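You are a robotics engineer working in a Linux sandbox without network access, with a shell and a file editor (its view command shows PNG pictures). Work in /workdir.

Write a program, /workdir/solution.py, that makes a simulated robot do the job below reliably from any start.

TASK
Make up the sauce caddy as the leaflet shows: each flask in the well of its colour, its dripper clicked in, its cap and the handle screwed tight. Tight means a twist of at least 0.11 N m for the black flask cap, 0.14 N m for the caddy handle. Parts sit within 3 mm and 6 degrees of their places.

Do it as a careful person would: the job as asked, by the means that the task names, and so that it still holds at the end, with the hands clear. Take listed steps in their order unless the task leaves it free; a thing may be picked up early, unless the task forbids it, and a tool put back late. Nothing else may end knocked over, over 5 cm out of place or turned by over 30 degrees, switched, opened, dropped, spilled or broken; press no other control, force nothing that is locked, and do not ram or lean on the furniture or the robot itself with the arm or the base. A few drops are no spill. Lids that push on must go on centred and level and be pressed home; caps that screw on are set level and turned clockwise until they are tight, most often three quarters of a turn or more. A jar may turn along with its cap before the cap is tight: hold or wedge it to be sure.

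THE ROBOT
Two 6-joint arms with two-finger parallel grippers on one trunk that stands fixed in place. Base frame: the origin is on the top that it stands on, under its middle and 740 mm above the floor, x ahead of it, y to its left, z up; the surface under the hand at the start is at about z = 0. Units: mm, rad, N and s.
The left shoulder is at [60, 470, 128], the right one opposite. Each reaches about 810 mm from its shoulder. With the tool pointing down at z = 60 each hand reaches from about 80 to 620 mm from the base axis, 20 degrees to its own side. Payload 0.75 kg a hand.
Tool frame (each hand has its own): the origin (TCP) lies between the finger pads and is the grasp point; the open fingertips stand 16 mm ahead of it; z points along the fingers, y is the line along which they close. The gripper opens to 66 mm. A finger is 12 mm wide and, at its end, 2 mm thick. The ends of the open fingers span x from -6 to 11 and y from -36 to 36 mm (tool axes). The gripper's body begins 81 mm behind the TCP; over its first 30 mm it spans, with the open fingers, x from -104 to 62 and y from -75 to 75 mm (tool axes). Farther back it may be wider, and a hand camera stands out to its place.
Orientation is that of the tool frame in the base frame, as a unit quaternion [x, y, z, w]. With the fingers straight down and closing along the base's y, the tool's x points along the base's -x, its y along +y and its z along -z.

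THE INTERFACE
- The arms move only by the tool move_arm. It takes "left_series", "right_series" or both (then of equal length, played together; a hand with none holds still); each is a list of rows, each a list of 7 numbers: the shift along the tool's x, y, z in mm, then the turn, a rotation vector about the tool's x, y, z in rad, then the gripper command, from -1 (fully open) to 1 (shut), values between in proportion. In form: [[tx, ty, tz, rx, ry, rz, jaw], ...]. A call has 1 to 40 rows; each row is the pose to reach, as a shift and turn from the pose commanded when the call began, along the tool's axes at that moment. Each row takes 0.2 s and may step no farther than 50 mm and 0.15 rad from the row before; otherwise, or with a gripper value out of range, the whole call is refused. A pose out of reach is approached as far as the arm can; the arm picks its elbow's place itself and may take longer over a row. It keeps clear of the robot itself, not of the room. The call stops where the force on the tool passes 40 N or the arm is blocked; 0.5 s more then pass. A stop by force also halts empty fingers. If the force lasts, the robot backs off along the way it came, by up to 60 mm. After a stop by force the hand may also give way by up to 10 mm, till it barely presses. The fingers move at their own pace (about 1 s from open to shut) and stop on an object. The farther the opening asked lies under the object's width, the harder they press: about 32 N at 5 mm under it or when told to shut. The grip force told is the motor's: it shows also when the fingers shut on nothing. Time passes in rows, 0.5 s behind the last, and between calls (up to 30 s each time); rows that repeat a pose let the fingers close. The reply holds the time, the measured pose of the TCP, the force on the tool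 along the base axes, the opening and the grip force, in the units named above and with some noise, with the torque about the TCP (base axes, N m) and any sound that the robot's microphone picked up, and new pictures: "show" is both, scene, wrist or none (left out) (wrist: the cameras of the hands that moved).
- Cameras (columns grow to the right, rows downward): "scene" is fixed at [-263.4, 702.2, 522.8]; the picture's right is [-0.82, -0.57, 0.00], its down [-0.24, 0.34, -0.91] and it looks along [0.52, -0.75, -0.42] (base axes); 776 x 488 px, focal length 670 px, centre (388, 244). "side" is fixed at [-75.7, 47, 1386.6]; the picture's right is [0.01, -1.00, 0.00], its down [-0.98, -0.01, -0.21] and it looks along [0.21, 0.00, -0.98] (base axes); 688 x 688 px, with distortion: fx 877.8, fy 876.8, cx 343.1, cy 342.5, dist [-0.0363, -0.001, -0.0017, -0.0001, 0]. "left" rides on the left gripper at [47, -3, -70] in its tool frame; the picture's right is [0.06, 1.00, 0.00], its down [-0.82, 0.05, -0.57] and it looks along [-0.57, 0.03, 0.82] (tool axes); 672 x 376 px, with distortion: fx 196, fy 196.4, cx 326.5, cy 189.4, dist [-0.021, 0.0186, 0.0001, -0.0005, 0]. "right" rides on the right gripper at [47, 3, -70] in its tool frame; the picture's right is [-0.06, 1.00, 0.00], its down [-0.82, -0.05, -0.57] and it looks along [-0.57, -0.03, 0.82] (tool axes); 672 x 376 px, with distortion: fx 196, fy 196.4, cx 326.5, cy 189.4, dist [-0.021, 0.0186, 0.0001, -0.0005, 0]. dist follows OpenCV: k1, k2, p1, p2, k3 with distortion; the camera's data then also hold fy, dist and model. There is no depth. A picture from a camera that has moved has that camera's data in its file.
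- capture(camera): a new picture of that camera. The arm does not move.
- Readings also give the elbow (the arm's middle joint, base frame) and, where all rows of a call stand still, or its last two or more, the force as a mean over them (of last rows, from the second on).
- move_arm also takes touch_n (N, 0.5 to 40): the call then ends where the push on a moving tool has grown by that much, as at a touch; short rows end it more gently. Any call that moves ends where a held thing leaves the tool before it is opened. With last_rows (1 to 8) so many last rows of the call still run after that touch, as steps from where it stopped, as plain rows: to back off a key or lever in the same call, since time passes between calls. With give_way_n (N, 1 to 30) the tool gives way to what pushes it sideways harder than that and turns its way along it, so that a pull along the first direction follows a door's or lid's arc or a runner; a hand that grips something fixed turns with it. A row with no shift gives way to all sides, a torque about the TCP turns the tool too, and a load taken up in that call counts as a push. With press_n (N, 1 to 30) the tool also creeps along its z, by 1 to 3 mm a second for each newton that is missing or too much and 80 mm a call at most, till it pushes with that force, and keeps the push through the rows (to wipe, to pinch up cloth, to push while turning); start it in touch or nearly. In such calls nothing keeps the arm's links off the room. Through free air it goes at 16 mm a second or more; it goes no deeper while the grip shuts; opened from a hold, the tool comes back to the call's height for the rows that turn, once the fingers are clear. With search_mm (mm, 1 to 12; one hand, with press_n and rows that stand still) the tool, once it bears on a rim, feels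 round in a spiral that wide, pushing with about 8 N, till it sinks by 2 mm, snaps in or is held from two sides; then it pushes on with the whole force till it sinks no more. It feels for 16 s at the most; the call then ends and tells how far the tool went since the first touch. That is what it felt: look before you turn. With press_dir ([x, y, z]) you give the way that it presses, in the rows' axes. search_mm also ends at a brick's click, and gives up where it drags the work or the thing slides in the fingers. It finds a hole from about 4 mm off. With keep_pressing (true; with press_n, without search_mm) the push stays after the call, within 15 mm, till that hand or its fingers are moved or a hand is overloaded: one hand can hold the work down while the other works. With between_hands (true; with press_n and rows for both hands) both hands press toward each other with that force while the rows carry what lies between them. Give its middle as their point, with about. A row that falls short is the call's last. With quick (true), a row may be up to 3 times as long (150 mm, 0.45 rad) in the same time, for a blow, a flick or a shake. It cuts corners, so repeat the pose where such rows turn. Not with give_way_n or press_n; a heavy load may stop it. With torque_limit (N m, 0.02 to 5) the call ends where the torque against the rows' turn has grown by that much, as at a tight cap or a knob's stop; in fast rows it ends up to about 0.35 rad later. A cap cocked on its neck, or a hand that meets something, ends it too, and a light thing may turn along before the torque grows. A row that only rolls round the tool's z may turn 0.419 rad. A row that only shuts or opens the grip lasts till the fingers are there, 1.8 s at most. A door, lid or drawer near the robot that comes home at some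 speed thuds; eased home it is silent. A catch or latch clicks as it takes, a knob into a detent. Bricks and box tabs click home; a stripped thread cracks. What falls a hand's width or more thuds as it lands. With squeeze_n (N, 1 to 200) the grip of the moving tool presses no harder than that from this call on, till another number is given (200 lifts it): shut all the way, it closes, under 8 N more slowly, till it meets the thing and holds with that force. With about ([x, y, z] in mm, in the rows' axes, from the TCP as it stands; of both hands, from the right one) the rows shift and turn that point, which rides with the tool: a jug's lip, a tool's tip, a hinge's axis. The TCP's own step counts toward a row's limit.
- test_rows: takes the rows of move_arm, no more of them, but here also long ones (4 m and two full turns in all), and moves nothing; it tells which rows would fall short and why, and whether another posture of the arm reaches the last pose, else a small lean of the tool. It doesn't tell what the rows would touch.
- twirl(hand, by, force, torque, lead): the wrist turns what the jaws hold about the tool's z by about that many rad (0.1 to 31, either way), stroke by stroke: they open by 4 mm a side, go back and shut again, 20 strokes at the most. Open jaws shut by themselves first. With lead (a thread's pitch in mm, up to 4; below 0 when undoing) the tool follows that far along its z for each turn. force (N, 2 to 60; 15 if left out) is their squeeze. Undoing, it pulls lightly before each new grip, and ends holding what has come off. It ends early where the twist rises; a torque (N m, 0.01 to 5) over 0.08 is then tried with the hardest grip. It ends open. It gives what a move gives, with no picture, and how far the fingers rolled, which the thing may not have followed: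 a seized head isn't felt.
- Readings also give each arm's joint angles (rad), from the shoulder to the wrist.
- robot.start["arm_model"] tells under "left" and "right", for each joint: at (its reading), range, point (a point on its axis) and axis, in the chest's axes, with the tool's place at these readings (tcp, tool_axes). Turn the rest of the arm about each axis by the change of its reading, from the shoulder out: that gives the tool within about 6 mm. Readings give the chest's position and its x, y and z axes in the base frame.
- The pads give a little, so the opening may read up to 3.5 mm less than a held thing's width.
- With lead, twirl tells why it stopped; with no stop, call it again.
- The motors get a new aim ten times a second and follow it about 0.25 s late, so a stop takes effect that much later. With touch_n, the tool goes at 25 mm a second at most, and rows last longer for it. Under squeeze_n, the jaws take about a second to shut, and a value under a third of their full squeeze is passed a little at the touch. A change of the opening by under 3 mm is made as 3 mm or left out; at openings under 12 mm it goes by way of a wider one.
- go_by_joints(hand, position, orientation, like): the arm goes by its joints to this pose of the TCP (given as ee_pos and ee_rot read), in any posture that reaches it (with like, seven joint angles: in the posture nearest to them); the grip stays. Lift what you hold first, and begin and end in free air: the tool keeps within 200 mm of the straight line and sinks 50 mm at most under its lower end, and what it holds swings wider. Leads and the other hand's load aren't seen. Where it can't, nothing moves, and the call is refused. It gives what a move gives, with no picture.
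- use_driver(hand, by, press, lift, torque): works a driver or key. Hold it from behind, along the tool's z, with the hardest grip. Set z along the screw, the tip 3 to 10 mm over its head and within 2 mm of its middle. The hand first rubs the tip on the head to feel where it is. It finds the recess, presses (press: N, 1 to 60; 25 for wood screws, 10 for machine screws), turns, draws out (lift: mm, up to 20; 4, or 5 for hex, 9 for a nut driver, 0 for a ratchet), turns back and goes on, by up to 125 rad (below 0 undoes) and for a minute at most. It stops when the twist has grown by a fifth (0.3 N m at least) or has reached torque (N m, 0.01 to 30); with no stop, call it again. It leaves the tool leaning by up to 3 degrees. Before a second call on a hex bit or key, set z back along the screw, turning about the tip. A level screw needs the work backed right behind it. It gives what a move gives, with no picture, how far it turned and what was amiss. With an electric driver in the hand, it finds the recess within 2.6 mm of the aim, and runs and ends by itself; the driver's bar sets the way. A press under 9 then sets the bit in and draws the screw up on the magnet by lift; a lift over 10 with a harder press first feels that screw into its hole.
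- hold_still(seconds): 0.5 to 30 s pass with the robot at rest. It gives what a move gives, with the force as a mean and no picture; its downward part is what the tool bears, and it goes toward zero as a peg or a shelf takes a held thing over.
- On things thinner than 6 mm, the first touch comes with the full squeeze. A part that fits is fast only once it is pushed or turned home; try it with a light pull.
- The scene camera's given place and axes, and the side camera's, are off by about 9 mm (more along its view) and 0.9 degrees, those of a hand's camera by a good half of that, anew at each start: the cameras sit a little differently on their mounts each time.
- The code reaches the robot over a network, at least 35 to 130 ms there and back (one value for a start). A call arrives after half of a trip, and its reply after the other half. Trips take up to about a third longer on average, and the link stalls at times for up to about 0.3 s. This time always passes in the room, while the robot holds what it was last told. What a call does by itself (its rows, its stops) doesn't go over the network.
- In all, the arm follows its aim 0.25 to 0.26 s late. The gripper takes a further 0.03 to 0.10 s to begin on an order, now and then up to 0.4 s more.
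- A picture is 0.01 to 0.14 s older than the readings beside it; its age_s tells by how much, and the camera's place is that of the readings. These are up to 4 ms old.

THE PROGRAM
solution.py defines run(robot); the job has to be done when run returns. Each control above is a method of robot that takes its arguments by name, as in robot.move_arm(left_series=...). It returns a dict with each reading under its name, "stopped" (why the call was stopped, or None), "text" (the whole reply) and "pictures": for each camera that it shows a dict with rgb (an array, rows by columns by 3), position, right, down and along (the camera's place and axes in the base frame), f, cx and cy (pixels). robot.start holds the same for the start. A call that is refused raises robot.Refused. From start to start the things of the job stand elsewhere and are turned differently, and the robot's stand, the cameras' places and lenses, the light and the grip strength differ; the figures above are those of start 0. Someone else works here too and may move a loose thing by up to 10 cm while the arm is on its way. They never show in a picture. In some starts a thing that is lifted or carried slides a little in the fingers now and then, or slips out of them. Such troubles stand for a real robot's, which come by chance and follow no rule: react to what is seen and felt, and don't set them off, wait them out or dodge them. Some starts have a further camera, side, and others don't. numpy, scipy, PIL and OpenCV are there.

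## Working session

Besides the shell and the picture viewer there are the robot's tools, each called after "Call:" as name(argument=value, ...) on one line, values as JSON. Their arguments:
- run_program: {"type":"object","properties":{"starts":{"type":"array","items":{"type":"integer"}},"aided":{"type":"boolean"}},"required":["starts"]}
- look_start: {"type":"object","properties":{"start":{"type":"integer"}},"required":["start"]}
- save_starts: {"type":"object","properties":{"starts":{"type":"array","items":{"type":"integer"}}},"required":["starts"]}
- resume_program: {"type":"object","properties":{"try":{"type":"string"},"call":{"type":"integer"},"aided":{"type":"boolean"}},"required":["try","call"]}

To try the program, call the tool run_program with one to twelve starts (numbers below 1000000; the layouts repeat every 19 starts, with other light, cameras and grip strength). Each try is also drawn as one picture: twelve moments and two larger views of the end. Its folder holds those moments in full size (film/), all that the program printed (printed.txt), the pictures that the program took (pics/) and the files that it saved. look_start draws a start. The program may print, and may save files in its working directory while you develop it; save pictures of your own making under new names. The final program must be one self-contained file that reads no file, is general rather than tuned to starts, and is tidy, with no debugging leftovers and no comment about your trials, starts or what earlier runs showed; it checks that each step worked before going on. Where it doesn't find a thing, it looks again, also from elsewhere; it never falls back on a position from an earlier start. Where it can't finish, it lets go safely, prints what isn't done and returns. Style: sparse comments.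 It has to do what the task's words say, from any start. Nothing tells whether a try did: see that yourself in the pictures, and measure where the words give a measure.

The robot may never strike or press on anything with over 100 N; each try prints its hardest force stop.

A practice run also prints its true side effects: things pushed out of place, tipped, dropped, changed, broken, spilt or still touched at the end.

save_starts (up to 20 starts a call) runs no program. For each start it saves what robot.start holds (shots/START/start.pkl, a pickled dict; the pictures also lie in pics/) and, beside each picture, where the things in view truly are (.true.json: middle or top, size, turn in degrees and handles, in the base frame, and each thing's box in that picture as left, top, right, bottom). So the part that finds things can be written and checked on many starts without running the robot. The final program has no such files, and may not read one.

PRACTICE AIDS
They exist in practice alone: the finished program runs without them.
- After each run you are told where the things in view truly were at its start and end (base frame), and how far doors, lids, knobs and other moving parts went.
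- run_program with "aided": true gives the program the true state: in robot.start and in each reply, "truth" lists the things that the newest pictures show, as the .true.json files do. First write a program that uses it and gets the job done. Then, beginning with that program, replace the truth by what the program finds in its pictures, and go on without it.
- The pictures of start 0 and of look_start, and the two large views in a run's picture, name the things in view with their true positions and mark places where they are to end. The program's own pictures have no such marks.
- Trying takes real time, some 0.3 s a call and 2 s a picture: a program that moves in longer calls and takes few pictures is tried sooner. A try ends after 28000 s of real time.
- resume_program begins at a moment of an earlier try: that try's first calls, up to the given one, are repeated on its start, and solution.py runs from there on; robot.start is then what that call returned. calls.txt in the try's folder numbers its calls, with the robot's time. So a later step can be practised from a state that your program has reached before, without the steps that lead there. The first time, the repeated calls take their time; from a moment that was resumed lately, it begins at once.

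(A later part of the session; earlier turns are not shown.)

```bash
cd /workdir && cat src/p2_vision.py src/p3_arm.py
```

```text
# ---------------------------------------------------------------- seeing

def sample(image, pixels):
    flat = pixels.reshape(-1, 2).astype(np.float32)
    padded = np.vstack([flat, np.zeros((1024 - len(flat) % 1024, 2), np.float32)]).reshape(-1, 1024, 2)
    values = cv2.remap(image, padded, None, cv2.INTER_LINEAR, borderMode=cv2.BORDER_REPLICATE)
    return values.reshape(-1, *image.shape[2:])[:len(flat)].reshape(pixels.shape[:-1] + image.shape[2:])


class Shot:
    """A hand camera's picture, scaled so that the table top is about (1, 1, 1)."""

    def __init__(self, arm, picture):
        self.arm, self.rgb, self.opening = arm, picture['rgb'], arm.opening
        self.focal = np.array([picture['f'], picture.get('fy', picture['f'])])
        self.centre = np.array([picture['cx'], picture['cy']])
        self.lens = picture.get('dist', np.zeros(5))
        self.q = inverse(inv(arm.stand) @ camera_pose(picture) @ inv(arm.mount))
        self.blurs = {}
        self.cover()

    def image(self, blur=0):
        if blur not in self.blurs:
            image = (self.rgb / self.arm.table_colour).astype(np.float32)
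            self.blurs[blur] = cv2.GaussianBlur(image, (0, 0), blur) if blur else image
        return self.blurs[blur]

    def pixels(self, points):
        depth = np.maximum(points[..., 2], 1e-3)
        x, y = np.clip(points[..., 0] / depth, -4, 4), np.clip(points[..., 1] / depth, -4, 4)
        k1, k2, p1, p2, k3 = self.lens
        r = x * x + y * y
        gain = 1 + r * (k1 + r * (k2 + r * k3))
        return np.stack([x * gain + 2 * p1 * x * y + p2 * (r + 2 * x * x),
                         y * gain + p1 * (r + 2 * y * y) + 2 * p2 * x * y], -1) * self.focal + self.centre

    def cover(self):
        """Masks the picture's border and the fingers."""
        mask = np.zeros(self.rgb.shape[:2], np.uint8)
        for side in (-1, 1):
            y = side * self.opening / 2
            corners = [(-15.14, y + side * 3.5, -30), (-0.56, y, 16), (9.38, y, 16), (9.38, y + side * 1.4, 16),
                       (17.4, y + side * 16.6, -22)]
            u = self.pixels(apply(inv(self.arm.eye()), corners))
            below = u[0] + 3 * (u[0] - u[1])
            outline = np.vstack([below, u, u[-1] + (side * 700, -25), below + (side * 900, 0)])
            cv2.fillPoly(mask, [np.round(outline).astype(np.int32)], 1)
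        mask[[0, -1]] = mask[:, [0, -1]] = 1
        self.free = cv2.distanceTransform(1 - mask, cv2.DIST_L2, 3)

    def shows(self, points, margin=3):
        return (points[..., 2] > 15) & (sample(self.free, self.pixels(points)) > margin)


def camera_pose(picture):
    axes = np.array([picture['right'], picture['down'], picture['along']], float).T
    return pose(picture['position'], Rotation.from_matrix(axes).as_matrix())


def hidden(points, blockers, depth=0.):
    """Which points, in camera axes, lie behind one of the (pose, model) blockers."""
    rays, lengths = unit(points), norm(points, axis=1)
    result = np.zeros(len(points), bool)
    for place, model in blockers:
        middle = apply(place, model.middle)
        near = (norm(np.cross(rays, middle), axis=1) < model.size) & (lengths > rays @ middle - model.size) & ~result
        if near.any():
            far = np.minimum(lengths[near], rays[near] @ middle + model.size)
            along = np.maximum(far[:, None] - np.r_[1.5, 3, 5, np.arange(8, 2 * model.size, 4)], 0)
            inside = distance(model.solids, apply(inv(place), rays[near, None] * along[..., None])) < -depth
            result[near] = inside.any(1)
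    return result


class Edges:
    """The edge points of a model that a shot should show when the model is at this place."""

    def __init__(self, shot, model, place, blockers, spacing):
        eye = inv(place)[:3, 3]
        rows = model.edges(eye)
        u = shot.pixels(apply(place, rows[:, :3]))
        along = shot.pixels(apply(place, rows[:, :3] + FINE * rows[:, 3:6])) - u
        walked = np.cumsum(np.minimum(norm(along, axis=1), spacing)) // spacing
        keep = np.diff(walked, prepend=0) > 0
        seen = apply(place, rows[keep, :3])
        shown = shot.shows(seen) if model.solids else (u[keep] > 3).all(1)
        shown[shown] = ~hidden(seen[shown], blockers)
        self.in_view = shown.mean() if len(shown) else 0.
        shown[shown] = ~hidden(seen[shown], [(place, model)], 0.7)
        keep[keep] = shown
        rows, self.u, self.along = rows[keep], u[keep], unit(along[keep])
        self.points, self.weights, self.thin = rows[:, :3], rows[:, 9:12], rows[:, 12] > 0
        self.rows = rows
        motion = np.stack([shot.pixels(apply(place, self.points + .01 * d)) - self.u for d in (X, Y, Z)], 1) / .01
        normal = self.along[:, ::-1] * (-1, 1)
        self.normal = normal * np.sign(np.einsum('ni,nij,nj->n', rows[:, 6:9], motion, normal))[:, None]
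        slope = np.einsum('nij,nj->ni', motion, self.normal)
        self.jacobian = np.hstack([slope, np.cross(self.points, slope)])
        self.scatter = rows[:, 13] * np.hypot(1, 0.5 * norm(slope, axis=1))

    def contrast(self, shot, places, scale):
        """How well the picture fits each of many nearby places, at a coarse scale."""
        pick = np.flatnonzero(~self.thin)
        pick = pick[::1 + len(pick) // 70]
        u, image, reach = shot.pixels(apply(places, self.points[pick])), shot.image(scale / 2), scale * self.normal[pick]
        step = ((sample(image, u + reach) - sample(image, u - reach)) * self.weights[pick]).sum(-1)
        return np.tanh(step / 0.3).mean(-1)

    def search(self, shot, reach):
        """Offset in pixels to the best edge along each normal, and whether there is one."""
        s = np.arange(-reach - 2.5, reach + 2.6, .5)
        line = self.u[:, None] + self.normal[:, None] * s[:, None]
        profile = sum(sample(shot.image(), line + self.along[:, None] * a) for a in (-1, 0, 1)) / 3
        f = (profile * self.weights[:, None]).sum(-1)
        response = np.where(self.thin[:, None], f[:, 4:-4] - (f[:, :-8] + f[:, 8:]) / 2,
                            (f[:, 6:-2] + f[:, 5:-3] - f[:, 3:-5] - f[:, 2:-6]) / 2)
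        a, b, c, s = response[:, :-2], response[:, 1:-1], response[:, 2:], s[5:-5]
        strength = np.where((b >= a) & (b >= c) & (b > 0.03), np.sqrt(abs(b)), 0) * np.exp(-.5 * (s / reach) ** 2)
        best = np.arange(len(f)), strength.argmax(1)
        a, b, c = a[best], b[best], c[best]
        return s[best[1]] + np.clip(.25 * (a - c) / np.minimum(a - 2 * b + c, -1e-6), -.5, .5), strength[best] > 0


class Match:
    """Fits a model to a shot, from a place in camera axes with the given covariance."""

    def __init__(self, shot, model, place, covariance, blockers):
        self.step, self.share, self.count = np.zeros(6), 0., 0
        edges = Edges(shot, model, place, blockers, 3)
        self.in_view = edges.in_view
        if len(edges.u) < 10:
            return
        covariance = covariance + np.diag([.15] * 3 + [.001] * 3) ** 2
        spread = np.sqrt(((edges.jacobian @ covariance) * edges.jacobian).sum(1).mean())
        if spread > 1.2 and not edges.thin.all():
            self.step = self.roam(shot, edges, place, covariance, spread)
        for reach in (5, 3, 2, 2) if spread > 0.7 else (3, 2):
            edges = Edges(shot, model, place @ nudge(self.step), blockers, 2.5)
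            self.in_view, self.count = edges.in_view, len(edges.u)
            if self.count < 10:
                return
            offset, found = edges.search(shot, reach)
            self.solve(edges, offset, found, covariance, reach)
        self.edges, self.offset = edges, offset
        self.surprise = self.step @ np.linalg.solve(covariance, self.step)

    @staticmethod
    def roam(shot, edges, place, covariance, spread):
        random, root = np.random.default_rng(0), np.linalg.cholesky(covariance)
        best, width = np.zeros((1, 6)), 1.5
        while True:
            count = int(np.clip(300 * spread * width, 400, 3000))
            draws = np.vstack([best, best[random.integers(len(best), size=count)] + width * random.normal(size=(count, 6))])
            steps = draws @ root.T
            scale = float(np.clip(round(spread * width / 4), 2, 6))
            score = edges.contrast(shot, place @ pose(steps[:, :3], rot(steps[:, 3:])), scale)
            best = draws[np.argsort(0.003 * (draws ** 2).sum(1) - score)[:12]]
            width *= 0.35
            if spread * width < 0.8:
                return root @ best[0]

    def solve(self, edges, offset, found, covariance, reach):
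        # A common inward or outward bias of each kind of edge is estimated along and dropped.
        _, kind = np.unique(edges.weights @ (1, 3, 7) + edges.thin, return_inverse=True)
        J = np.hstack([edges.jacobian, np.eye(kind.max() + 1)[kind]])
        prior = np.diag(np.r_[np.ones(6), np.bincount(kind) / np.bincount(kind, edges.scatter)]) ** 2
        prior[:6, :6] = inv(covariance)
        target, residual = offset + edges.jacobian @ self.step, offset
        noise = edges.scatter ** 2 * max(1, len(J) / 40)
        for limit in np.geomspace(2. * reach, .4 * reach, 6):
            weight = found * np.clip(1 - (residual / np.maximum(limit, 3.3 * edges.scatter)) ** 2, 0, 1) ** 2 / noise
            normal = J.T @ (J * weight[:, None]) + prior
            solution = np.linalg.solve(normal, J.T @ (weight * target))
            residual = target - J @ solution
        self.step, self.share = solution[:6], (found & (abs(residual) < np.minimum(2.3 * edges.scatter, 1.3))).mean()
        total = inv(inv(normal)[:6, :6])
        self.information, self.pull = total - prior[:6, :6], total @ self.step
        self.residual, self.found = residual, found


class Belief:
    """The joint covariance of all arms and things."""

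    def __init__(self):
        self.P, self.members = np.zeros((0, 0)), []

    def enrol(self, member, sigma):
        member.slot = slice(len(self.P), len(self.P) + len(sigma))
        self.P = np.pad(self.P, (0, len(sigma)))
        self.P[member.slot, member.slot] = np.diag(sigma) ** 2
        self.members.append(member)

    def fade(self, slot, keep, covariance):
        self.P[slot] *= keep
        self.P[:, slot] *= keep
        self.P[slot, slot] += covariance

    def fuse(self, H, match):
        floor = np.diag([.08] * 3 + [.0008] * 3) ** 2
        gain = self.P @ H.T @ inv(np.eye(6) + match.information @ (H @ self.P @ H.T + floor))
        change = gain @ match.pull
        self.P -= gain @ match.information @ H @ self.P
        self.P = (self.P + self.P.T) / 2
        for member in self.members:
            member.correct(change[member.slot])


def level(shift, turn, tip=0.0005, rise=0.05):
    return np.array([shift, shift, rise, tip, tip, turn])


class Thing:
    """A part, placed on the table (no parent), in a hand or on another part."""

    def __init__(self, belief, name, model):
        self.belief, self.name, self.model = belief, name, model
        self.parent, self.local = None, None
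        belief.enrol(self, np.zeros(6))

    def put(self, local, sigma, parent=None):
        self.parent, self.local = parent, local
        self.belief.fade(self.slot, 0, 0)
        self.loosen(sigma)

    def covariance(self, sigma):
        axes = np.kron(np.eye(2), self.local[:3, :3].T)
        return axes @ np.diag(sigma) ** 2 @ axes.T

    def loosen(self, sigma):
        """Allows for a move of about sigma, in the parent's axes."""
        self.belief.fade(self.slot, 1, self.covariance(sigma))

    def correct(self, change):
        if self.local is not None:
            self.local = self.local @ nudge(change)

    def place(self):
        return self.parent.place() @ self.local if self.parent else self.local

    def jacobian(self):
        J = self.parent.jacobian() if self.parent else np.zeros((6, len(self.belief.P)))
        J[:, self.slot] = twists(self.place())
        return J

    def rides_on(self, other):
        return self is other or self.parent is other or isinstance(self.parent, Thing) and self.parent.rides_on(other)


# ---------------------------------------------------------------- the arms

OFFSET, DRIFT, SAG, STAND, STRETCH, MOUNT = (slice(*s) for s in ((0, 6), (6, 12), (12, 18), (18, 24), (24, 26), (26, 32)))
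DRIFT_SIGMA = np.array([.001, .001, .001, .002, .002, .002])
ARM_SIGMA = np.r_[.012, .012, .012, .04, .015, .04, DRIFT_SIGMA, 0, .0012, .0012, .003, .003, 0,
                  [1.5] * 3, [.006] * 3, 1.5, 1.5, [5.5] * 3, [.007] * 3]
DROOP = 0.0027
FRICTION = np.array([.0045, .010, .007, .002, .003, .005])
OPEN = 66.


class Arm:
    """Joint values are always as the robot reads them; poses are true ones."""

    def __init__(self, robot, belief, name):
        self.robot, self.belief, self.name = robot, belief, name
        self.side = 1 if name == 'left' else -1
        self.stand = pose((60, 470 * self.side, 128))
        self.error = np.zeros(len(ARM_SIGMA))
        belief.enrol(self, ARM_SIGMA)
        self.mount = inv(self.read_pose(robot.start)) @ camera_pose(robot.start['pictures'][name])
        self.table_colour = np.array([150., 140., 110.])
        self.jaw, self.load, self.slack = -1., 0., np.zeros(6)
        self.read(robot.start)
        self.q_seen = self.q

    def read_pose(self, reply):
        return pose(reply[self.name + '_ee_pos'], Rotation.from_quat(reply[self.name + '_ee_rot']).as_matrix())

    def read(self, reply):
        self.reply, self.opening = reply, reply[self.name + '_width']
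        self.q = inverse(inv(self.stand) @ self.read_pose(reply))
        return reply

    def correct(self, change):
        self.error += change

    def bend(self, q):
        return self.error[OFFSET] + self.error[DRIFT] + self.error[SAG] * gravity(q, self.load)

    def base(self):
        return self.stand @ nudge(self.error[STAND])

    def place(self, q=None):
        q = self.q if q is None else q
        return self.base() @ forward(q + self.bend(q), self.error[STRETCH])[0]

    def solve(self, T):
        q = inverse(inv(self.base()) @ T, self.error[STRETCH], LEAST_FOLD)
        return q - self.bend(q)

    def reaches(self, T):
        q = self.solve(T)
        near = norm((self.place(q) - T)[..., :3, 3], axis=-1) < 1
        return near & (q > LOW).all(-1) & (q < HIGH).all(-1)

    def eye(self):
        return self.mount @ nudge(self.error[MOUNT])

    def jacobian(self, camera=False):
        base = self.base()
        T, axes, points = forward(self.q + self.bend(self.q), self.error[STRETCH])
        axes, points = axes @ base[:3, :3].T, apply(base, points)
        joints = np.vstack([np.cross(points, axes).T, axes.T])
        links = np.vstack([unit(points[2:4] - points[1:3]).T, np.zeros((3, 2))])
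        J = np.zeros((6, len(self.belief.P)))
        J[:, self.slot] = np.hstack([joints, joints, joints * gravity(self.q, self.load), twists(base), links,
                                     twists(base @ T @ self.eye()) * camera])
        return J

    def stand_as_in(self, shot):
        """The part of the arm's error that changes with posture fades with the way gone."""
        keep = np.exp(-norm(shot.q - self.q_seen) / 0.6)
        self.q = self.q_seen = shot.q
        self.error[DRIFT] *= keep
        slot = slice(self.slot.start + DRIFT.start, self.slot.start + DRIFT.stop)
        self.belief.fade(slot, keep, (1 - keep ** 2) * np.diag(DRIFT_SIGMA) ** 2)

    def shoot(self):
        return Shot(self, self.robot.capture(camera=self.name)['pictures'][self.name])

    def aim(self, q, slack):
        """The pose to command so that the soft joints come to rest at q."""
        q = q - DROOP * gravity(q, self.load) + FRICTION * slack
        q[..., 2] = np.maximum(q[..., 2], BEND + .03)
        return forward(q)[0]

    def send(self, steps, **options):
        rows = [[*map(float, T[:3, 3]), *map(float, rotvec(T[:3, :3])), float(self.jaw)] for T in steps]
        return self.read(self.robot.move_arm(**{self.name + '_series': rows}, **options))

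    def follow(self, path, **options):
        """Runs through joint values, one row each; returns why it stopped early, if it did."""
        path = np.asarray(path)
        while len(path):
            start, last, aims = inv(self.aim(self.q, self.slack)), self.q, []
            for q in path[:40]:
                self.slack = np.clip(self.slack + (q - last) / 0.001, -1, 1)
                last = q
                aims.append(start @ self.aim(q, self.slack))
            stopped = self.send(aims, **options)['stopped']
            if stopped:
                return stopped
            path = path[40:]

    def pace(self, stations, speed):
        """Cuts a dense joint path into rows of at most speed mm, easing in and out."""
        T = forward(stations)[0]
        turn = rotvec(T[:-1, :3, :3].swapaxes(1, 2) @ T[1:, :3, :3])
        cost = np.max([norm(np.diff(T[:, :3, 3], axis=0), axis=1) / speed, norm(turn, axis=1) / 0.10,
                       abs(np.diff(stations, axis=0)).max(1) / 0.14], 0)
        gone = np.r_[0, np.cumsum(cost + 1e-9)]
        ramp = np.ones(int(np.ceil(gone[-1])))
        if gone[-1] > 1:
            ramp = np.r_[.35, ramp, .35, .12]
        marks = np.cumsum(ramp) / ramp.sum() * gone[-1]
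        return np.stack([np.interp(marks, gone, stations[:, j]) for j in range(6)], 1)

    def joint_line(self, *ends):
        return np.vstack([np.linspace(a, b, 2 + int(abs(b - a).max() / .03)) for a, b in zip(ends, ends[1:])])

    def tool_line(self, start, goal):
        share = np.linspace(0, 1, 3 + int(norm(goal[:3, 3] - start[:3, 3]) / 6))[:, None]
        turn = rotvec(start[:3, :3].T @ goal[:3, :3])
        return self.solve(pose(start[:3, 3] + share * (goal[:3, 3] - start[:3, 3]), start[:3, :3] @ rot(share * turn)))

    def slide(self, goal, speed=25, **options):
        return self.follow(self.pace(self.tool_line(self.place(), goal), speed), **options)

    def settle(self, goal, tip=(0, 0, 0), tolerance=1., tries=4):
        """Corrects until the given point of the tool is where the goal has it."""
        for _ in range(tries):
            now = self.place()
            miss = (apply(goal, tip) - apply(now, tip)) * (1, 1, .5)
            if norm(miss) < tolerance and norm(rotvec(goal[:3, :3] @ now[:3, :3].T)) < .015 * tolerance:
                return
            self.slide(goal)

    def grip(self, opening, **options):
        self.jaw = float(np.clip(1 - 2 * opening / OPEN, -1, 1))
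        self.send([np.eye(4)], **options)
```

```bash
cd /workdir && cat src/p4_cell.py src/p6_job.py exp/dev.py exp/e4.py
```

```text
# ---------------------------------------------------------------- the work place

def hand_points(opening):
    """Points on the fingers and the gripper's body, each with the gap it should keep."""
    rows = []
    for d in (0, 5, 11, 18, 26, 35, 46, 58, 72, 86):
        for x in np.linspace(-0.6 - .32 * d, 9.4 + .21 * d, 2 + (d > 15)):
            for y in (opening / 2 + .08 * d, opening / 2 + 1.4 + min(.4 * d, 8 + .3 * d)):
                rows += [(x, side * y, 16 - d, 1.5 + d / 25) for side in (-1, 1)]
    for x in np.linspace(-104, 62, 9):
        for y in np.linspace(-75, 75, 8):
            rows += [(x, y, z, 5) for z in (-81, -110, -150) if z == -81 or x in (-104, 62) or abs(y) == 75]
    return np.array(rows + [(47, y, -70, 14) for y in (-12, 12)])


def skin(model):
    rows = [np.c_[perimeter(*size)[0][::14, :2] + (x, y)] for x, y, _, _, *size in model.solids]
    return np.array([(*p, z, 3) for ring, solid in zip(rows, model.solids) for p in ring
                     for z in np.linspace(solid[2], solid[3], 2 + int((solid[3] - solid[2]) / 20))])


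FIXTURES = Model([(0, 0, 0, 110, 54, 54, 54), (-12, 0, 0, 900, 42, 36, 36),
                  (40, 470, 0, 60, 125, 105, 90), (40, -470, 0, 60, 125, 105, 90),
                  (60, 470, 0, 200, 70, 70, 70), (60, -470, 0, 200, 70, 70, 70)])
SURVEY = [(230, 40, -80, 0), (260, 170, -90, 0), (350, 200, 0, 0), (400, 330, -20, 15), (260, 340, -90, 0),
          (220, 200, 0, 0), (60, 230, 0, 0)]
SURVEY_HEIGHT = 290


class Cell:
    """Knows where things are, looks at them, and moves the arms clear of them."""

    def __init__(self, robot):
        self.robot, self.belief = robot, Belief()
        self.arms = [Arm(robot, self.belief, name) for name in ('left', 'right')]
        self.things, self.active = [], None
        self.leaflet = self.thing('leaflet', LEAFLET)
        self.caddy, self.holder = self.thing('caddy', CADDY), self.thing('holder', HOLDER)
        self.flasks = {colour: self.thing(colour + ' flask', FLASK) for colour in WELLS}
        self.drippers = [self.thing('dripper', DRIPPER) for _ in WELLS]
        self.caps = [self.thing('cap', CAP) for _ in WELLS]
        self.handle = self.thing('handle', HANDLE)

    def thing(self, name, model):
        self.things.append(Thing(self.belief, name, model))
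        return self.things[-1]

    def known(self, *but):
        return [thing for thing in self.things if thing.local is not None and thing not in but]

    def match(self, shot, thing, slack=None):
        """Matches a thing in a shot, allowing for a move of about slack."""
        arm = shot.arm
        arm.stand_as_in(shot)
        view, place = inv(arm.place() @ arm.eye()), thing.place()
        H = inv(twists(place)) @ (thing.jacobian() - arm.jacobian(camera=True))
        covariance = H @ self.belief.P @ H.T + (0 if slack is None else thing.covariance(slack))
        blockers = [(view @ other.place(), other.model) for other in self.known(thing)]
        match = Match(shot, thing.model, view @ place, covariance, blockers)
        match.H = H
        return match

    def measure(self, shot, thing, slack=None):
        match = self.match(shot, thing, slack)
        if match.share < 0.55 or match.surprise > 22:
            return False
        if slack is not None:
            thing.loosen(slack)
        self.belief.fuse(match.H, match)
        return True

    def fit_fingers(self, arm, shots):
        """Finds the camera's place on the hand from the fingers in the mean of the shots."""
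        fingers = Thing(self.belief, 'fingers', finger_model(shots[0].opening))
        fingers.put(np.eye(4), np.zeros(6), arm)
        mean = copy.copy(shots[-1])
        mean.rgb, mean.blurs = np.mean([shot.rgb for shot in shots], 0), {}
        match = self.match(mean, fingers)
        if match.share < 0.5:
            raise Trouble('the fingers of the %s hand are not where they should be' % arm.name)
        self.belief.fuse(match.H, match)
        for shot in shots:
            shot.cover()

    def room(self, arm, q, opening, ignore=(), carried=None):
        """The least gap, beyond the gaps to be kept, of the hand, the forearm and what is carried."""
        marks = hand_points(opening)
        if carried is not None:
            model, hold = carried
            marks = np.vstack([marks, np.c_[apply(hold, skin(model)[:, :3]), skin(model)[:, 3]]])
        T, _, joints = forward(q + arm.bend(q), arm.error[STRETCH])
        share = np.linspace(0, 1, 8)[:, None]
        forearm = joints[:, 2:3] * (1 - share) + joints[:, 3:4] * share
        points = apply(arm.base(), np.concatenate([apply(T, marks[:, :3]), forearm], 1))
        keep = np.r_[marks[:, 3], [45] * 8]
        gap = np.minimum(points[..., 2] + 1, 200) - keep
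        other = self.arms[arm is self.arms[0]]
        obstacles = [(thing.place(), thing.model) for thing in self.known(*ignore) if not thing.rides_on(arm)]
        for place, model in obstacles + [(np.eye(4), FIXTURES), (other.place(), OTHER_HAND)]:
            near = norm(points - apply(place, model.middle), axis=-1) < model.size + 60
            if near.any():
                apart = distance(model.solids, apply(inv(place), points[near])) - np.broadcast_to(keep, near.shape)[near]
                gap[near] = np.minimum(gap[near], apart)
        return gap.min(1)

    def route(self, arm, goal):
        """A dense joint path to the joint values of the goal that keeps well clear."""
        held = [thing for thing in self.known() if thing.parent is arm]
        carried = (held[0].model, held[0].local) if held else None
        ends = [arm.q, goal]
        room = self.room(arm, np.array(ends), arm.opening, carried=carried)
        random = np.random.default_rng(1)
        best = (-np.inf, None)
        for attempt, height in enumerate([0, 130, 180, 220, 260, 300, 340] + [260, 320] * 12):
            legs = []
            for q in ends:
                T = arm.place(q)
                legs.append(arm.tool_line(T, pose(Z * max(0, height - T[2, 3])) @ T))
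            via = [legs[0][-1], legs[1][-1]]
            if attempt > 6:
                via.insert(1, (via[0] + via[1]) / 2 + random.normal(size=6) * (.2, .25, .2, .1, .2, .8))
            path = np.vstack([legs[0], arm.joint_line(*via), legs[1][::-1]])
            if abs(np.diff(path, axis=0)).max() > .3 or (path < LOW - .08).any() or (path > HIGH + .05).any():
                continue
            tool = arm.place(path)
            if held and held[0].model is FLASK and lean(tool @ held[0].local).max() > .6:
                continue
            away = norm(tool[:, None, :3, 3] - tool[[0, -1], :3, 3], axis=-1)
            wanted = np.minimum(np.minimum(room - 1.5, 2) + .25 * np.maximum(away - 10, 0), 18).min(1)
            spare = (self.room(arm, path, arm.opening, carried=carried) - wanted).min()
            if spare >= 0:
                return path
            best = max(best, (spare, path), key=lambda option: option[0])
        if best[0] < -12:
            raise Trouble('no free way for the %s arm' % arm.name)
        return best[1]

    def travel(self, arm, goal, speed=36):
        if self.active not in (arm, None):
            self.park(self.active)
        self.active = arm
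        stopped = arm.follow(arm.pace(self.route(arm, arm.solve(goal)), speed))
        if stopped:
            raise Trouble('the %s arm was stopped: %s' % (arm.name, stopped))

    def park(self, arm):
        self.active = None
        self.travel(arm, pose((270, 440 * arm.side, 310), downward(0)), 42)
        self.active = None

    def sweep(self, arm, views=SURVEY):
        shots = []
        for x, y, yaw, tilt in views:
            self.travel(arm, pose((x, y * arm.side, SURVEY_HEIGHT), downward(*np.radians([yaw * arm.side, tilt]))), 42)
            shots.append(arm.shoot())
        return shots


# ---------------------------------------------------------------- handling

def above(T, height):
    return pose(Z * height) @ T


def tip_grip(height, tilt, back=0.):
    """The tool in a standing part's frame, with the fingertips at this height on its axis."""
    return pose((0, 0, height), downward(0, np.radians(tilt))) @ pose((back - 4, 0, -16))


class Way:
    """How a kind of part is held: grips with their costs, widths, and the lifts at both ends."""

    def __init__(self, grips, turns, width, spread, lifts, mass):
        self.grips, self.width, self.spread, self.lifts, self.mass = grips, width, spread, lifts, mass
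        self.turns = pose(R=spin(2, np.arange(turns) * 2 * np.pi / turns))


WAYS = {
    FLASK: Way([(tip_grip(66, tilt, 2), abs(tilt - 10) / 4) for tilt in (10, 20, 30, 40)], 4, 42, (66, 52), (72, 45), .15),
    DRIPPER: Way([(tip_grip(3 + abs(tilt) / 12, tilt), abs(tilt) / 3) for tilt in (0, 10, 20, 30, 40)],
                 24, 12, (32, 26), (36, 25), 0),
    CAP: Way([(tip_grip(10, tilt, 3), abs(tilt) / 3) for tilt in (0, 10, 20, 30, 40)], 24, 29, (56, 42), (45, 30), 0),
}


class Hands(Cell):
    """Takes things up and brings them where they belong."""

    def station(self, arm, tools, lift, opening, ignore, carried=None):
        """The cost of working at each of these tool poses, infinite where the arm cannot."""
        cost = np.full(len(tools), np.inf)
        able = arm.reaches(above(tools, -4)) & arm.reaches(above(tools, lift))
        if able.any():
            q = arm.solve(np.concatenate([above(tools[able], height) for height in (0, lift / 2, lift)]))
            room = self.room(arm, q, opening, ignore, carried).reshape(3, -1).min(0)
            q = q[-able.sum():]
            posture = 0.4 * abs(q[:, 5]) + abs(q[:, 3]) + 8 * np.maximum(0, .7 - q[:, 2]) + 8 * np.maximum(0, .6 - q[:, 4])
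            cost[able] = np.where(room > 0, posture + 0.5 * np.maximum(0, 10 - room), np.inf)
        return cost

    def ends(self, arm, thing, place, grip, end):
        """The best turn, and its cost, for taking (end 0) or leaving (end 1) a thing at a place."""
        way = WAYS[thing.model]
        cost = self.station(arm, place @ way.turns @ grip, way.lifts[end], way.spread[end], [thing])
        return way.turns[cost.argmin()], cost.min()

    def plan(self, thing, goal):
        """The cheapest (cost, arm, grip) that takes the thing from its place to the goal."""
        best = (np.inf, None, None)
        for grip, cost in WAYS[thing.model].grips:
            for arm in self.arms:
                if cost < best[0]:
                    turn, taking = self.ends(arm, thing, thing.place(), grip, 0)
                    total = cost + taking + (self.ends(arm, thing, goal, grip, 1)[1] if taking < np.inf else 0)
                    if total < best[0]:
                        best = (total, arm, turn @ grip)
        return best


import pickle, time, sys, traceback
np.set_printoptions(precision=2,suppress=True,linewidth=200)
class Logged:
    def __init__(s,robot):
        s.r=robot;s.start=robot.start;s.Refused=robot.Refused;s.log=[('start',{},robot.start)];s.truth={};s.note(robot.start)
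    def note(s,o):
        if o.get('truth'): s.last_truth=o['truth']
    def __getattr__(s,name):
        def call(**k):
            o=getattr(s.r,name)(**k);s.log.append((name,k,o));s.note(o);return o
        return call
    def save(s): pickle.dump(s.log,open('log.pkl','wb'))
def truth_pose(t):
    return pose([*t['centre'][:2],0],spin(2,np.radians(t['yaw'])))
def from_truth(c,truth):
    caps=iter(c.caps);dr=iter(c.drippers)
    for t in truth:
        n=t['name'];T=truth_pose(t)
        if n=='sauce caddy': c.caddy.put(T,level(.4,.006))
        elif 'sauce flask' in n: c.flasks[n.split()[0]].put(T,level(.5,.01))
        elif 'cap' in n: next(caps).put(T,level(.5,.001))
        elif n=='dripper holder':
            c.holder.put(T,level(.5,.006))
            for x,d in zip(SOCKETS,c.drippers): d.put(pose((x,0,30)),level(.3,.001),c.holder)
        elif n=='leaflet': c.leaflet.put(T@pose((0,-96,0),spin(0,-.47)),level(1,.01))
        elif n=='caddy handle':
            R=spin(2,np.radians(t['yaw']))@spin(0,np.radians(t['tilt']));c.handle.put(pose(t['centre'],R)@pose((0,0,-86.5)),level(1,.02,.01,.5))
def show(o,h,tag=''):
    extra=[l for l in o['text'].split('\n') if not l.startswith(('left_','right_','chest','t:','left joints','right joints'))]
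    print(tag,'t',o['t'],'F',o[h+'_force'],'T',o[h+'_torque'],'w',o[h+'_width'],o[h+'_grasp_force'],'|',o['stopped'],'|',' '.join(extra))
def dump(c,name):
    ids=c.arms+c.things
    d=dict(P=c.belief.P[:c.things[-1].slot.stop,:c.things[-1].slot.stop],active=c.active and c.arms.index(c.active),calls=len(c.robot.log)-1,
           arms=[{k:getattr(a,k) for k in ('error','table_colour','jaw','load','slack','q_seen','mount')} for a in c.arms],
           things=[(t.parent and ids.index(t.parent),t.local) for t in c.things])
    pickle.dump(d,open(name+'.ck','wb'));print('CHECKPOINT',name,'call',d['calls'],'t',c.arms[0].reply['t'],c.arms[1].reply['t'])
def restore(robot,path,cls=None):
    import os
    d=pickle.load(open('/workdir/runs/'+path+'.ck','rb'))
    st=pickle.load(open('/workdir/shots/0/start.pkl','rb'));now=robot.start;r=Logged(robot);r.start=st;c=(cls or Cell)(r);ids=c.arms+c.things
    now=r.hold_still(seconds=.5)
    c.belief.P=d['P'];c.active=None if d['active'] is None else c.arms[d['active']]
    for a,v in zip(c.arms,d['arms']): a.__dict__.update(v);a.read(now)
    for t,(p,l) in zip(c.things,d['things']): t.parent=None if p is None else ids[p];t.local=l
    return c
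def aided_survey(c):
    from_truth(c,c.robot.start['truth']);c.park(c.arms[1])
    for arm in c.arms:
        shots=c.sweep(arm);arm.table_colour=np.median(np.vstack([s.rgb[s.free>5][::50] for s in shots]),0);q=arm.q
        c.fit_fingers(arm,shots)
        for s in shots:
            for t in [c.caddy]+list(c.flasks.values())+c.caps: c.measure(s,t)
        arm.q=q
def dlook(c,arm,*things,slack=None,tag=''):
    s=arm.shoot();out=[]
    for t in things:
        m=c.match(s,t,slack);ok=c.measure(s,t,slack);out.append('%s n%d sh%.2f su%.0f %s'%(t.name,m.count,m.share,getattr(m,'surprise',-1),m.step*[1,1,1,57,57,57]))
    print('  look',tag,len(c.robot.log)-1,' | '.join(out));return s
def overlay(c,s,name,things=None):
    im=cv2.resize(s.rgb[:,:,::-1],None,fx=3,fy=3,interpolation=cv2.INTER_CUBIC);arm=s.arm;view=inv(arm.place(s.q)@arm.eye())
    for t in things or c.known():
        E=Edges(s,t.model,view@t.place(),[(view@o.place(),o.model) for o in c.known(t)],4)
        for u in E.u: cv2.circle(im,tuple(np.round(u*3+1).astype(int)),1,(255,255,0),-1)
    e=cv2.resize((s.free>0).astype(np.uint8),None,fx=3,fy=3);im[cv2.morphologyEx(e,cv2.MORPH_GRADIENT,np.ones((2,2)))>0]=(255,0,255)
    cv2.imwrite(name+'.png',im)
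def up(T,z): return pose(Z*z)@T
def off(arm,goal,tip=(0,0,0)):
    return np.r_[apply(arm.place(),tip)-apply(goal,tip),57.3*rotvec(arm.place()[:3,:3]@goal[:3,:3].T)]
def best_spin(c,arm,T,grip,spins,rise,opening,ignore):
    S=T@pose(R=spin(2,spins))@grip;ok=arm.reaches(S)&arm.reaches(up(S,rise))
    room=c.room(arm,arm.solve(S),opening,ignore);cost=np.where(ok,-np.minimum(room,8)+abs(arm.solve(S)[:,5]),1e3)
    i=cost.argmin();print('  spin',i,cost[i],room[i]);return pose(R=spin(2,spins[i]))
def run(robot):
    c=restore(robot,'010_start0/flasks',Hands);r=c.robot;rng=np.random.default_rng(0)
    try:
        for k,(col,d) in enumerate(zip(['red','green','yellow','brown'],c.drippers)):
            f=c.flasks[col];way=WAYS[DRIPPER];seat=pose((0,0,FLASK_TOP))
            cost,arm,grip=c.plan(d,f.place()@seat);h=arm.name;print(col,cost,h,np.degrees(lean(grip)))
            arm.grip(way.spread[0]);c.holder.loosen(level(1,.01))
            c.travel(arm,above(d.place()@grip,50));s=dlook(c,arm,c.caddy,c.holder,*c.drippers[k:])
            if k==0: overlay(c,s,'a1')
            arm.slide(above(d.place()@grip,14));s=dlook(c,arm,c.holder,d);arm.slide(d.place()@grip,6);arm.settle(d.place()@grip,(4,0,16),.8);print(off(arm,d.place()@grip,(4,0,16)))
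            s=dlook(c,arm,d)
            if k==0: overlay(c,s,'a2')
            arm.grip(0);show(arm.reply,h,'grip')
            d.put(inv(arm.place())@d.place(),[.5,1,.5,.003,.003,.003],arm);s=dlook(c,arm,d)
            if k==0: overlay(c,s,'a3')
            arm.slide(above(arm.place(),36),10);show(arm.reply,h,'lift');s=dlook(c,arm,d,slack=[1,1,1,.03,.03,.03]);print('held',d.local[:3,3],rotvec(d.local[:3,:3]@grip[:3,:3])*57)
            if k==0: overlay(c,s,'a4')
            turn,cost=c.ends(arm,d,f.place()@seat,inv(d.local),1)
            goal=lambda z:above(f.place()@seat@turn,z)@inv(d.local);tip=apply(d.local,(0,0,-8))
            rel=lambda:(lambda T:np.r_[T[:3,3],rotvec(T[:3,:3])*57])(inv(f.place()@seat@turn)@d.place())
            c.travel(arm,goal(30));s=dlook(c,arm,c.caddy,*c.flasks.values());dump(c,'hover_'+col)
            for j in range(4):
                arm.slide(goal(13),10);s=dlook(c,arm,c.caddy,f,d)
                if k==0 and j==0: overlay(c,s,'a5')
                arm.settle(goal(11),tip,.6,5);a=rel();arm.slide(goal(1),4);print('DIRECT',a,rel());show(arm.reply,h,'in')
            o=arm.send([np.eye(4)]*10,press_n=[10,15,20,28][k],press_dir=(-arm.place()[2,:3]).tolist());show(o,h,'press');print(rel())
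            s=dlook(c,arm,d,slack=[1,1,1,.03,.03,.03])
            if k==0: overlay(c,s,'a6')
            arm.grip(way.spread[1]);show(arm.reply,h,'open')
            d.put(seat,level(.3,.001,.03,2),f);arm.slide(above(arm.place(),30));s=dlook(c,arm,c.caddy,f,d);print(d.local[:3,3])
        overlay(c,s,'a7');dump(c,'drippers')
    except Exception: traceback.print_exc(file=sys.stdout)
    finally: r.save()
```

Call:
resume_program(try="010_start0", call=302, aided=true)

```text
start 0: the program ran to its end; ended at 570 s after 191 calls; force stops 0; side effects: none; picture: runs/011_start0/film.png
truly, at the start (base frame, mm): sauce caddy middle [281.0, 52.0, 20.0], turned -85.0 degrees; red sauce flask middle [242.0, 180.0, 62.0], turned 144.0 degrees; yellow sauce flask middle [357.0, 323.0, 62.0], turned -52.0 degrees; green sauce flask middle [122.0, 262.0, 62.0], turned -52.0 degrees; brown sauce flask middle [172.0, 355.0, 62.0], turned -129.0 degrees; white dripper middle [295.0, -119.0, 34.0], turned -92.0 degrees; black flask cap middle [139.0, -217.0, 16.0], turned 78.0 degrees; white dripper middle [294.0, -161.0, 34.0], turned -92.0 degrees; black flask cap middle [470.0, -184.0, 16.0], turned 75.0 degrees; white dripper middle [293.0, -203.0, 34.0], turned -92.0 degrees; black flask cap middle [382.0, -308.0, 16.0], turned 177.0 degrees; white dripper middle [292.0, -245.0, 34.0], turned -92.0 degrees; black flask cap middle [218.0, -293.0, 16.0], turned -160.0 degrees; caddy handle middle [140.0, -72.0, 10.0], turned 1.0 degrees; dripper holder middle [293.0, -203.0, 15.0], turned -92.0 degrees; leaflet middle [598.0, 141.0, 133.0], turned -86.0 degrees
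truly, at the end (base frame, mm): sauce caddy middle [282.0, 53.0, 20.0], turned -85.0 degrees; red sauce flask middle [316.0, 93.0, 70.0], turned 95.0 degrees; yellow sauce flask middle [322.0, 18.0, 70.0], turned -85.0 degrees; green sauce flask middle [245.0, 50.0, 61.0], turned 112.0 degrees; brown sauce flask middle [259.0, -43.0, 62.0], turned -98.0 degrees; white dripper middle [316.0, 93.0, 137.0], turned -90.0 degrees; black flask cap middle [139.0, -217.0, 16.0], turned 78.0 degrees; white dripper middle [335.0, 382.0, 9.0], turned -2.0 degrees; black flask cap middle [470.0, -184.0, 16.0], turned 75.0 degrees; white dripper middle [322.0, 18.0, 136.0], turned -115.0 degrees; black flask cap middle [382.0, -308.0, 16.0], turned 177.0 degrees; white dripper middle [282.0, -8.0, 49.0], turned -134.0 degrees; black flask cap middle [218.0, -293.0, 16.0], turned -160.0 degrees; caddy handle middle [140.0, -72.0, 10.0], turned 1.0 degrees; dripper holder middle [294.0, -204.0, 15.0], turned -92.0 degrees; leaflet middle [598.0, 141.0, 133.0], turned -86.0 degrees
0.09, -0.07] w 10.4 32.0 | None | 
  look  155 dripper n24 sh0.79 su0 [ 0.16 -0.23 -0.17 -0.66 -0.51 -0.  ]
held [ 4.28  0.15 20.23] [-0.31  1.01 -0.39]
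  look  157 caddy n291 sh0.60 su1 [-0.02  0.13 -0.35  0.02 -0.03  0.09] | red flask n30 sh0.63 su2 [-0.23 -0.19  0.39  0.02 -0.01  0.02] | yellow flask n128 sh0.62 su5 [ 0.61 -0.11  0.38 -0.    0.01 -0.04] | green flask n27 sh0.26 su20 [-0.48  0.23  2.71  0.08 -0.43  0.22] | brown flask n105 sh0.29 su2 [ 0.12 -0.01 -0.82  0.03  0.23 -0.04]
CHECKPOINT hover_brown call 157 t 473.1 538.4
  look  159 caddy n300 sh0.68 su1 [-0.31  0.13 -0.14  0.01  0.02  0.05] | brown flask n113 sh0.25 su1 [ 0.04 -0.01 -0.63  0.05  0.16 -0.03] | dripper n23 sh0.70 su0 [-0.05  0.06  0.1   0.    0.11  0.  ]
DIRECT [ 0.99 -0.83 11.85 -0.07 -0.22 -0.08] [-0.73  1.07  2.38  0.3   0.21 -0.39]
in t 546.3 F [2.0, 5.8, 2.3] T [-0.06, 0.05, -0.05] w 10.4 31.9 | None | 
  look  167 caddy n293 sh0.69 su0 [-0.1  -0.06 -0.22 -0.02 -0.01  0.02] | brown flask n108 sh0.26 su1 [-0.11 -0.02 -0.37  0.07  0.11  0.05] | dripper n24 sh0.71 su0 [ 0.1  -0.09  0.14 -0.36 -0.17  0.  ]
DIRECT [ 1.29 -0.87  8.64 -0.17 -0.46  0.04] [-1.41  0.35  2.8   0.02  0.28  0.1 ]
in t 553.4 F [4.5, 11.6, 2.2] T [-0.08, 0.03, -0.03] w 10.4 31.8 | None | 
  look  175 caddy n309 sh0.57 su0 [-0.07  0.19 -0.05 -0.    0.    0.01] | brown flask n112 sh0.26 su2 [ 0.1  -0.04 -0.74  0.09  0.17  0.  ] | dripper n24 sh0.58 su1 [ 0.16 -0.04  0.34 -0.38 -0.26  0.  ]
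DIRECT [ 0.41  0.   11.62  0.03  0.11  0.14] [ 0.16 -0.01  3.51 -0.06 -0.03 -0.16]
in t 558.4 F [-0.3, -2.2, -0.2] T [0.06, 0.03, 0.02] w 10.4 31.8 | None | 
  look  180 caddy n310 sh0.62 su0 [ 0.04 -0.06 -0.08 -0.03 -0.02  0.  ] | brown flask n108 sh0.21 su1 [ 0.07 -0.05 -0.6   0.09  0.13 -0.02] | dripper n24 sh0.71 su1 [ 0.17 -0.05 -0.   -0.57 -0.49  0.  ]
DIRECT [-0.3  -0.16  7.26  0.12  0.03  0.25] [ 0.11  0.4   4.78 -0.06 -0.23 -0.11]
in t 564.8 F [-1.1, -1.5, 1.1] T [-0.1, -0.01, 0.06] w 10.4 32.1 | None | 
press t 567.3 F [-0.4, -1.8, 13.0] T [-0.22, 0.13, 0.07] w 10.4 32.2 | None | 
[  5.55   7.22 -48.95   0.17  -0.17  -1.13]
  look  188 dripper n0 sh0.00 su-1 [0. 0. 0. 0. 0. 0.]
open t 568.8 F [3.1, 7.0, 2.1] T [-0.07, 0.03, 0.03] w 26.3 0.0 | None | 
  look  191 caddy n319 sh0.66 su0 [-0.11  0.06  0.1  -0.04  0.01  0.03] | brown flask n141 sh0.16 su11 [ 0.51  0.01 -1.57 -0.    0.35 -0.03] | dripper n22 sh0.41 su1 [ 0.23 -0.02 -2.37 -0.57  0.35 -0.01]
[  0.   0. 124.]
CHECKPOINT drippers call 191 t 473.1 570.4
```

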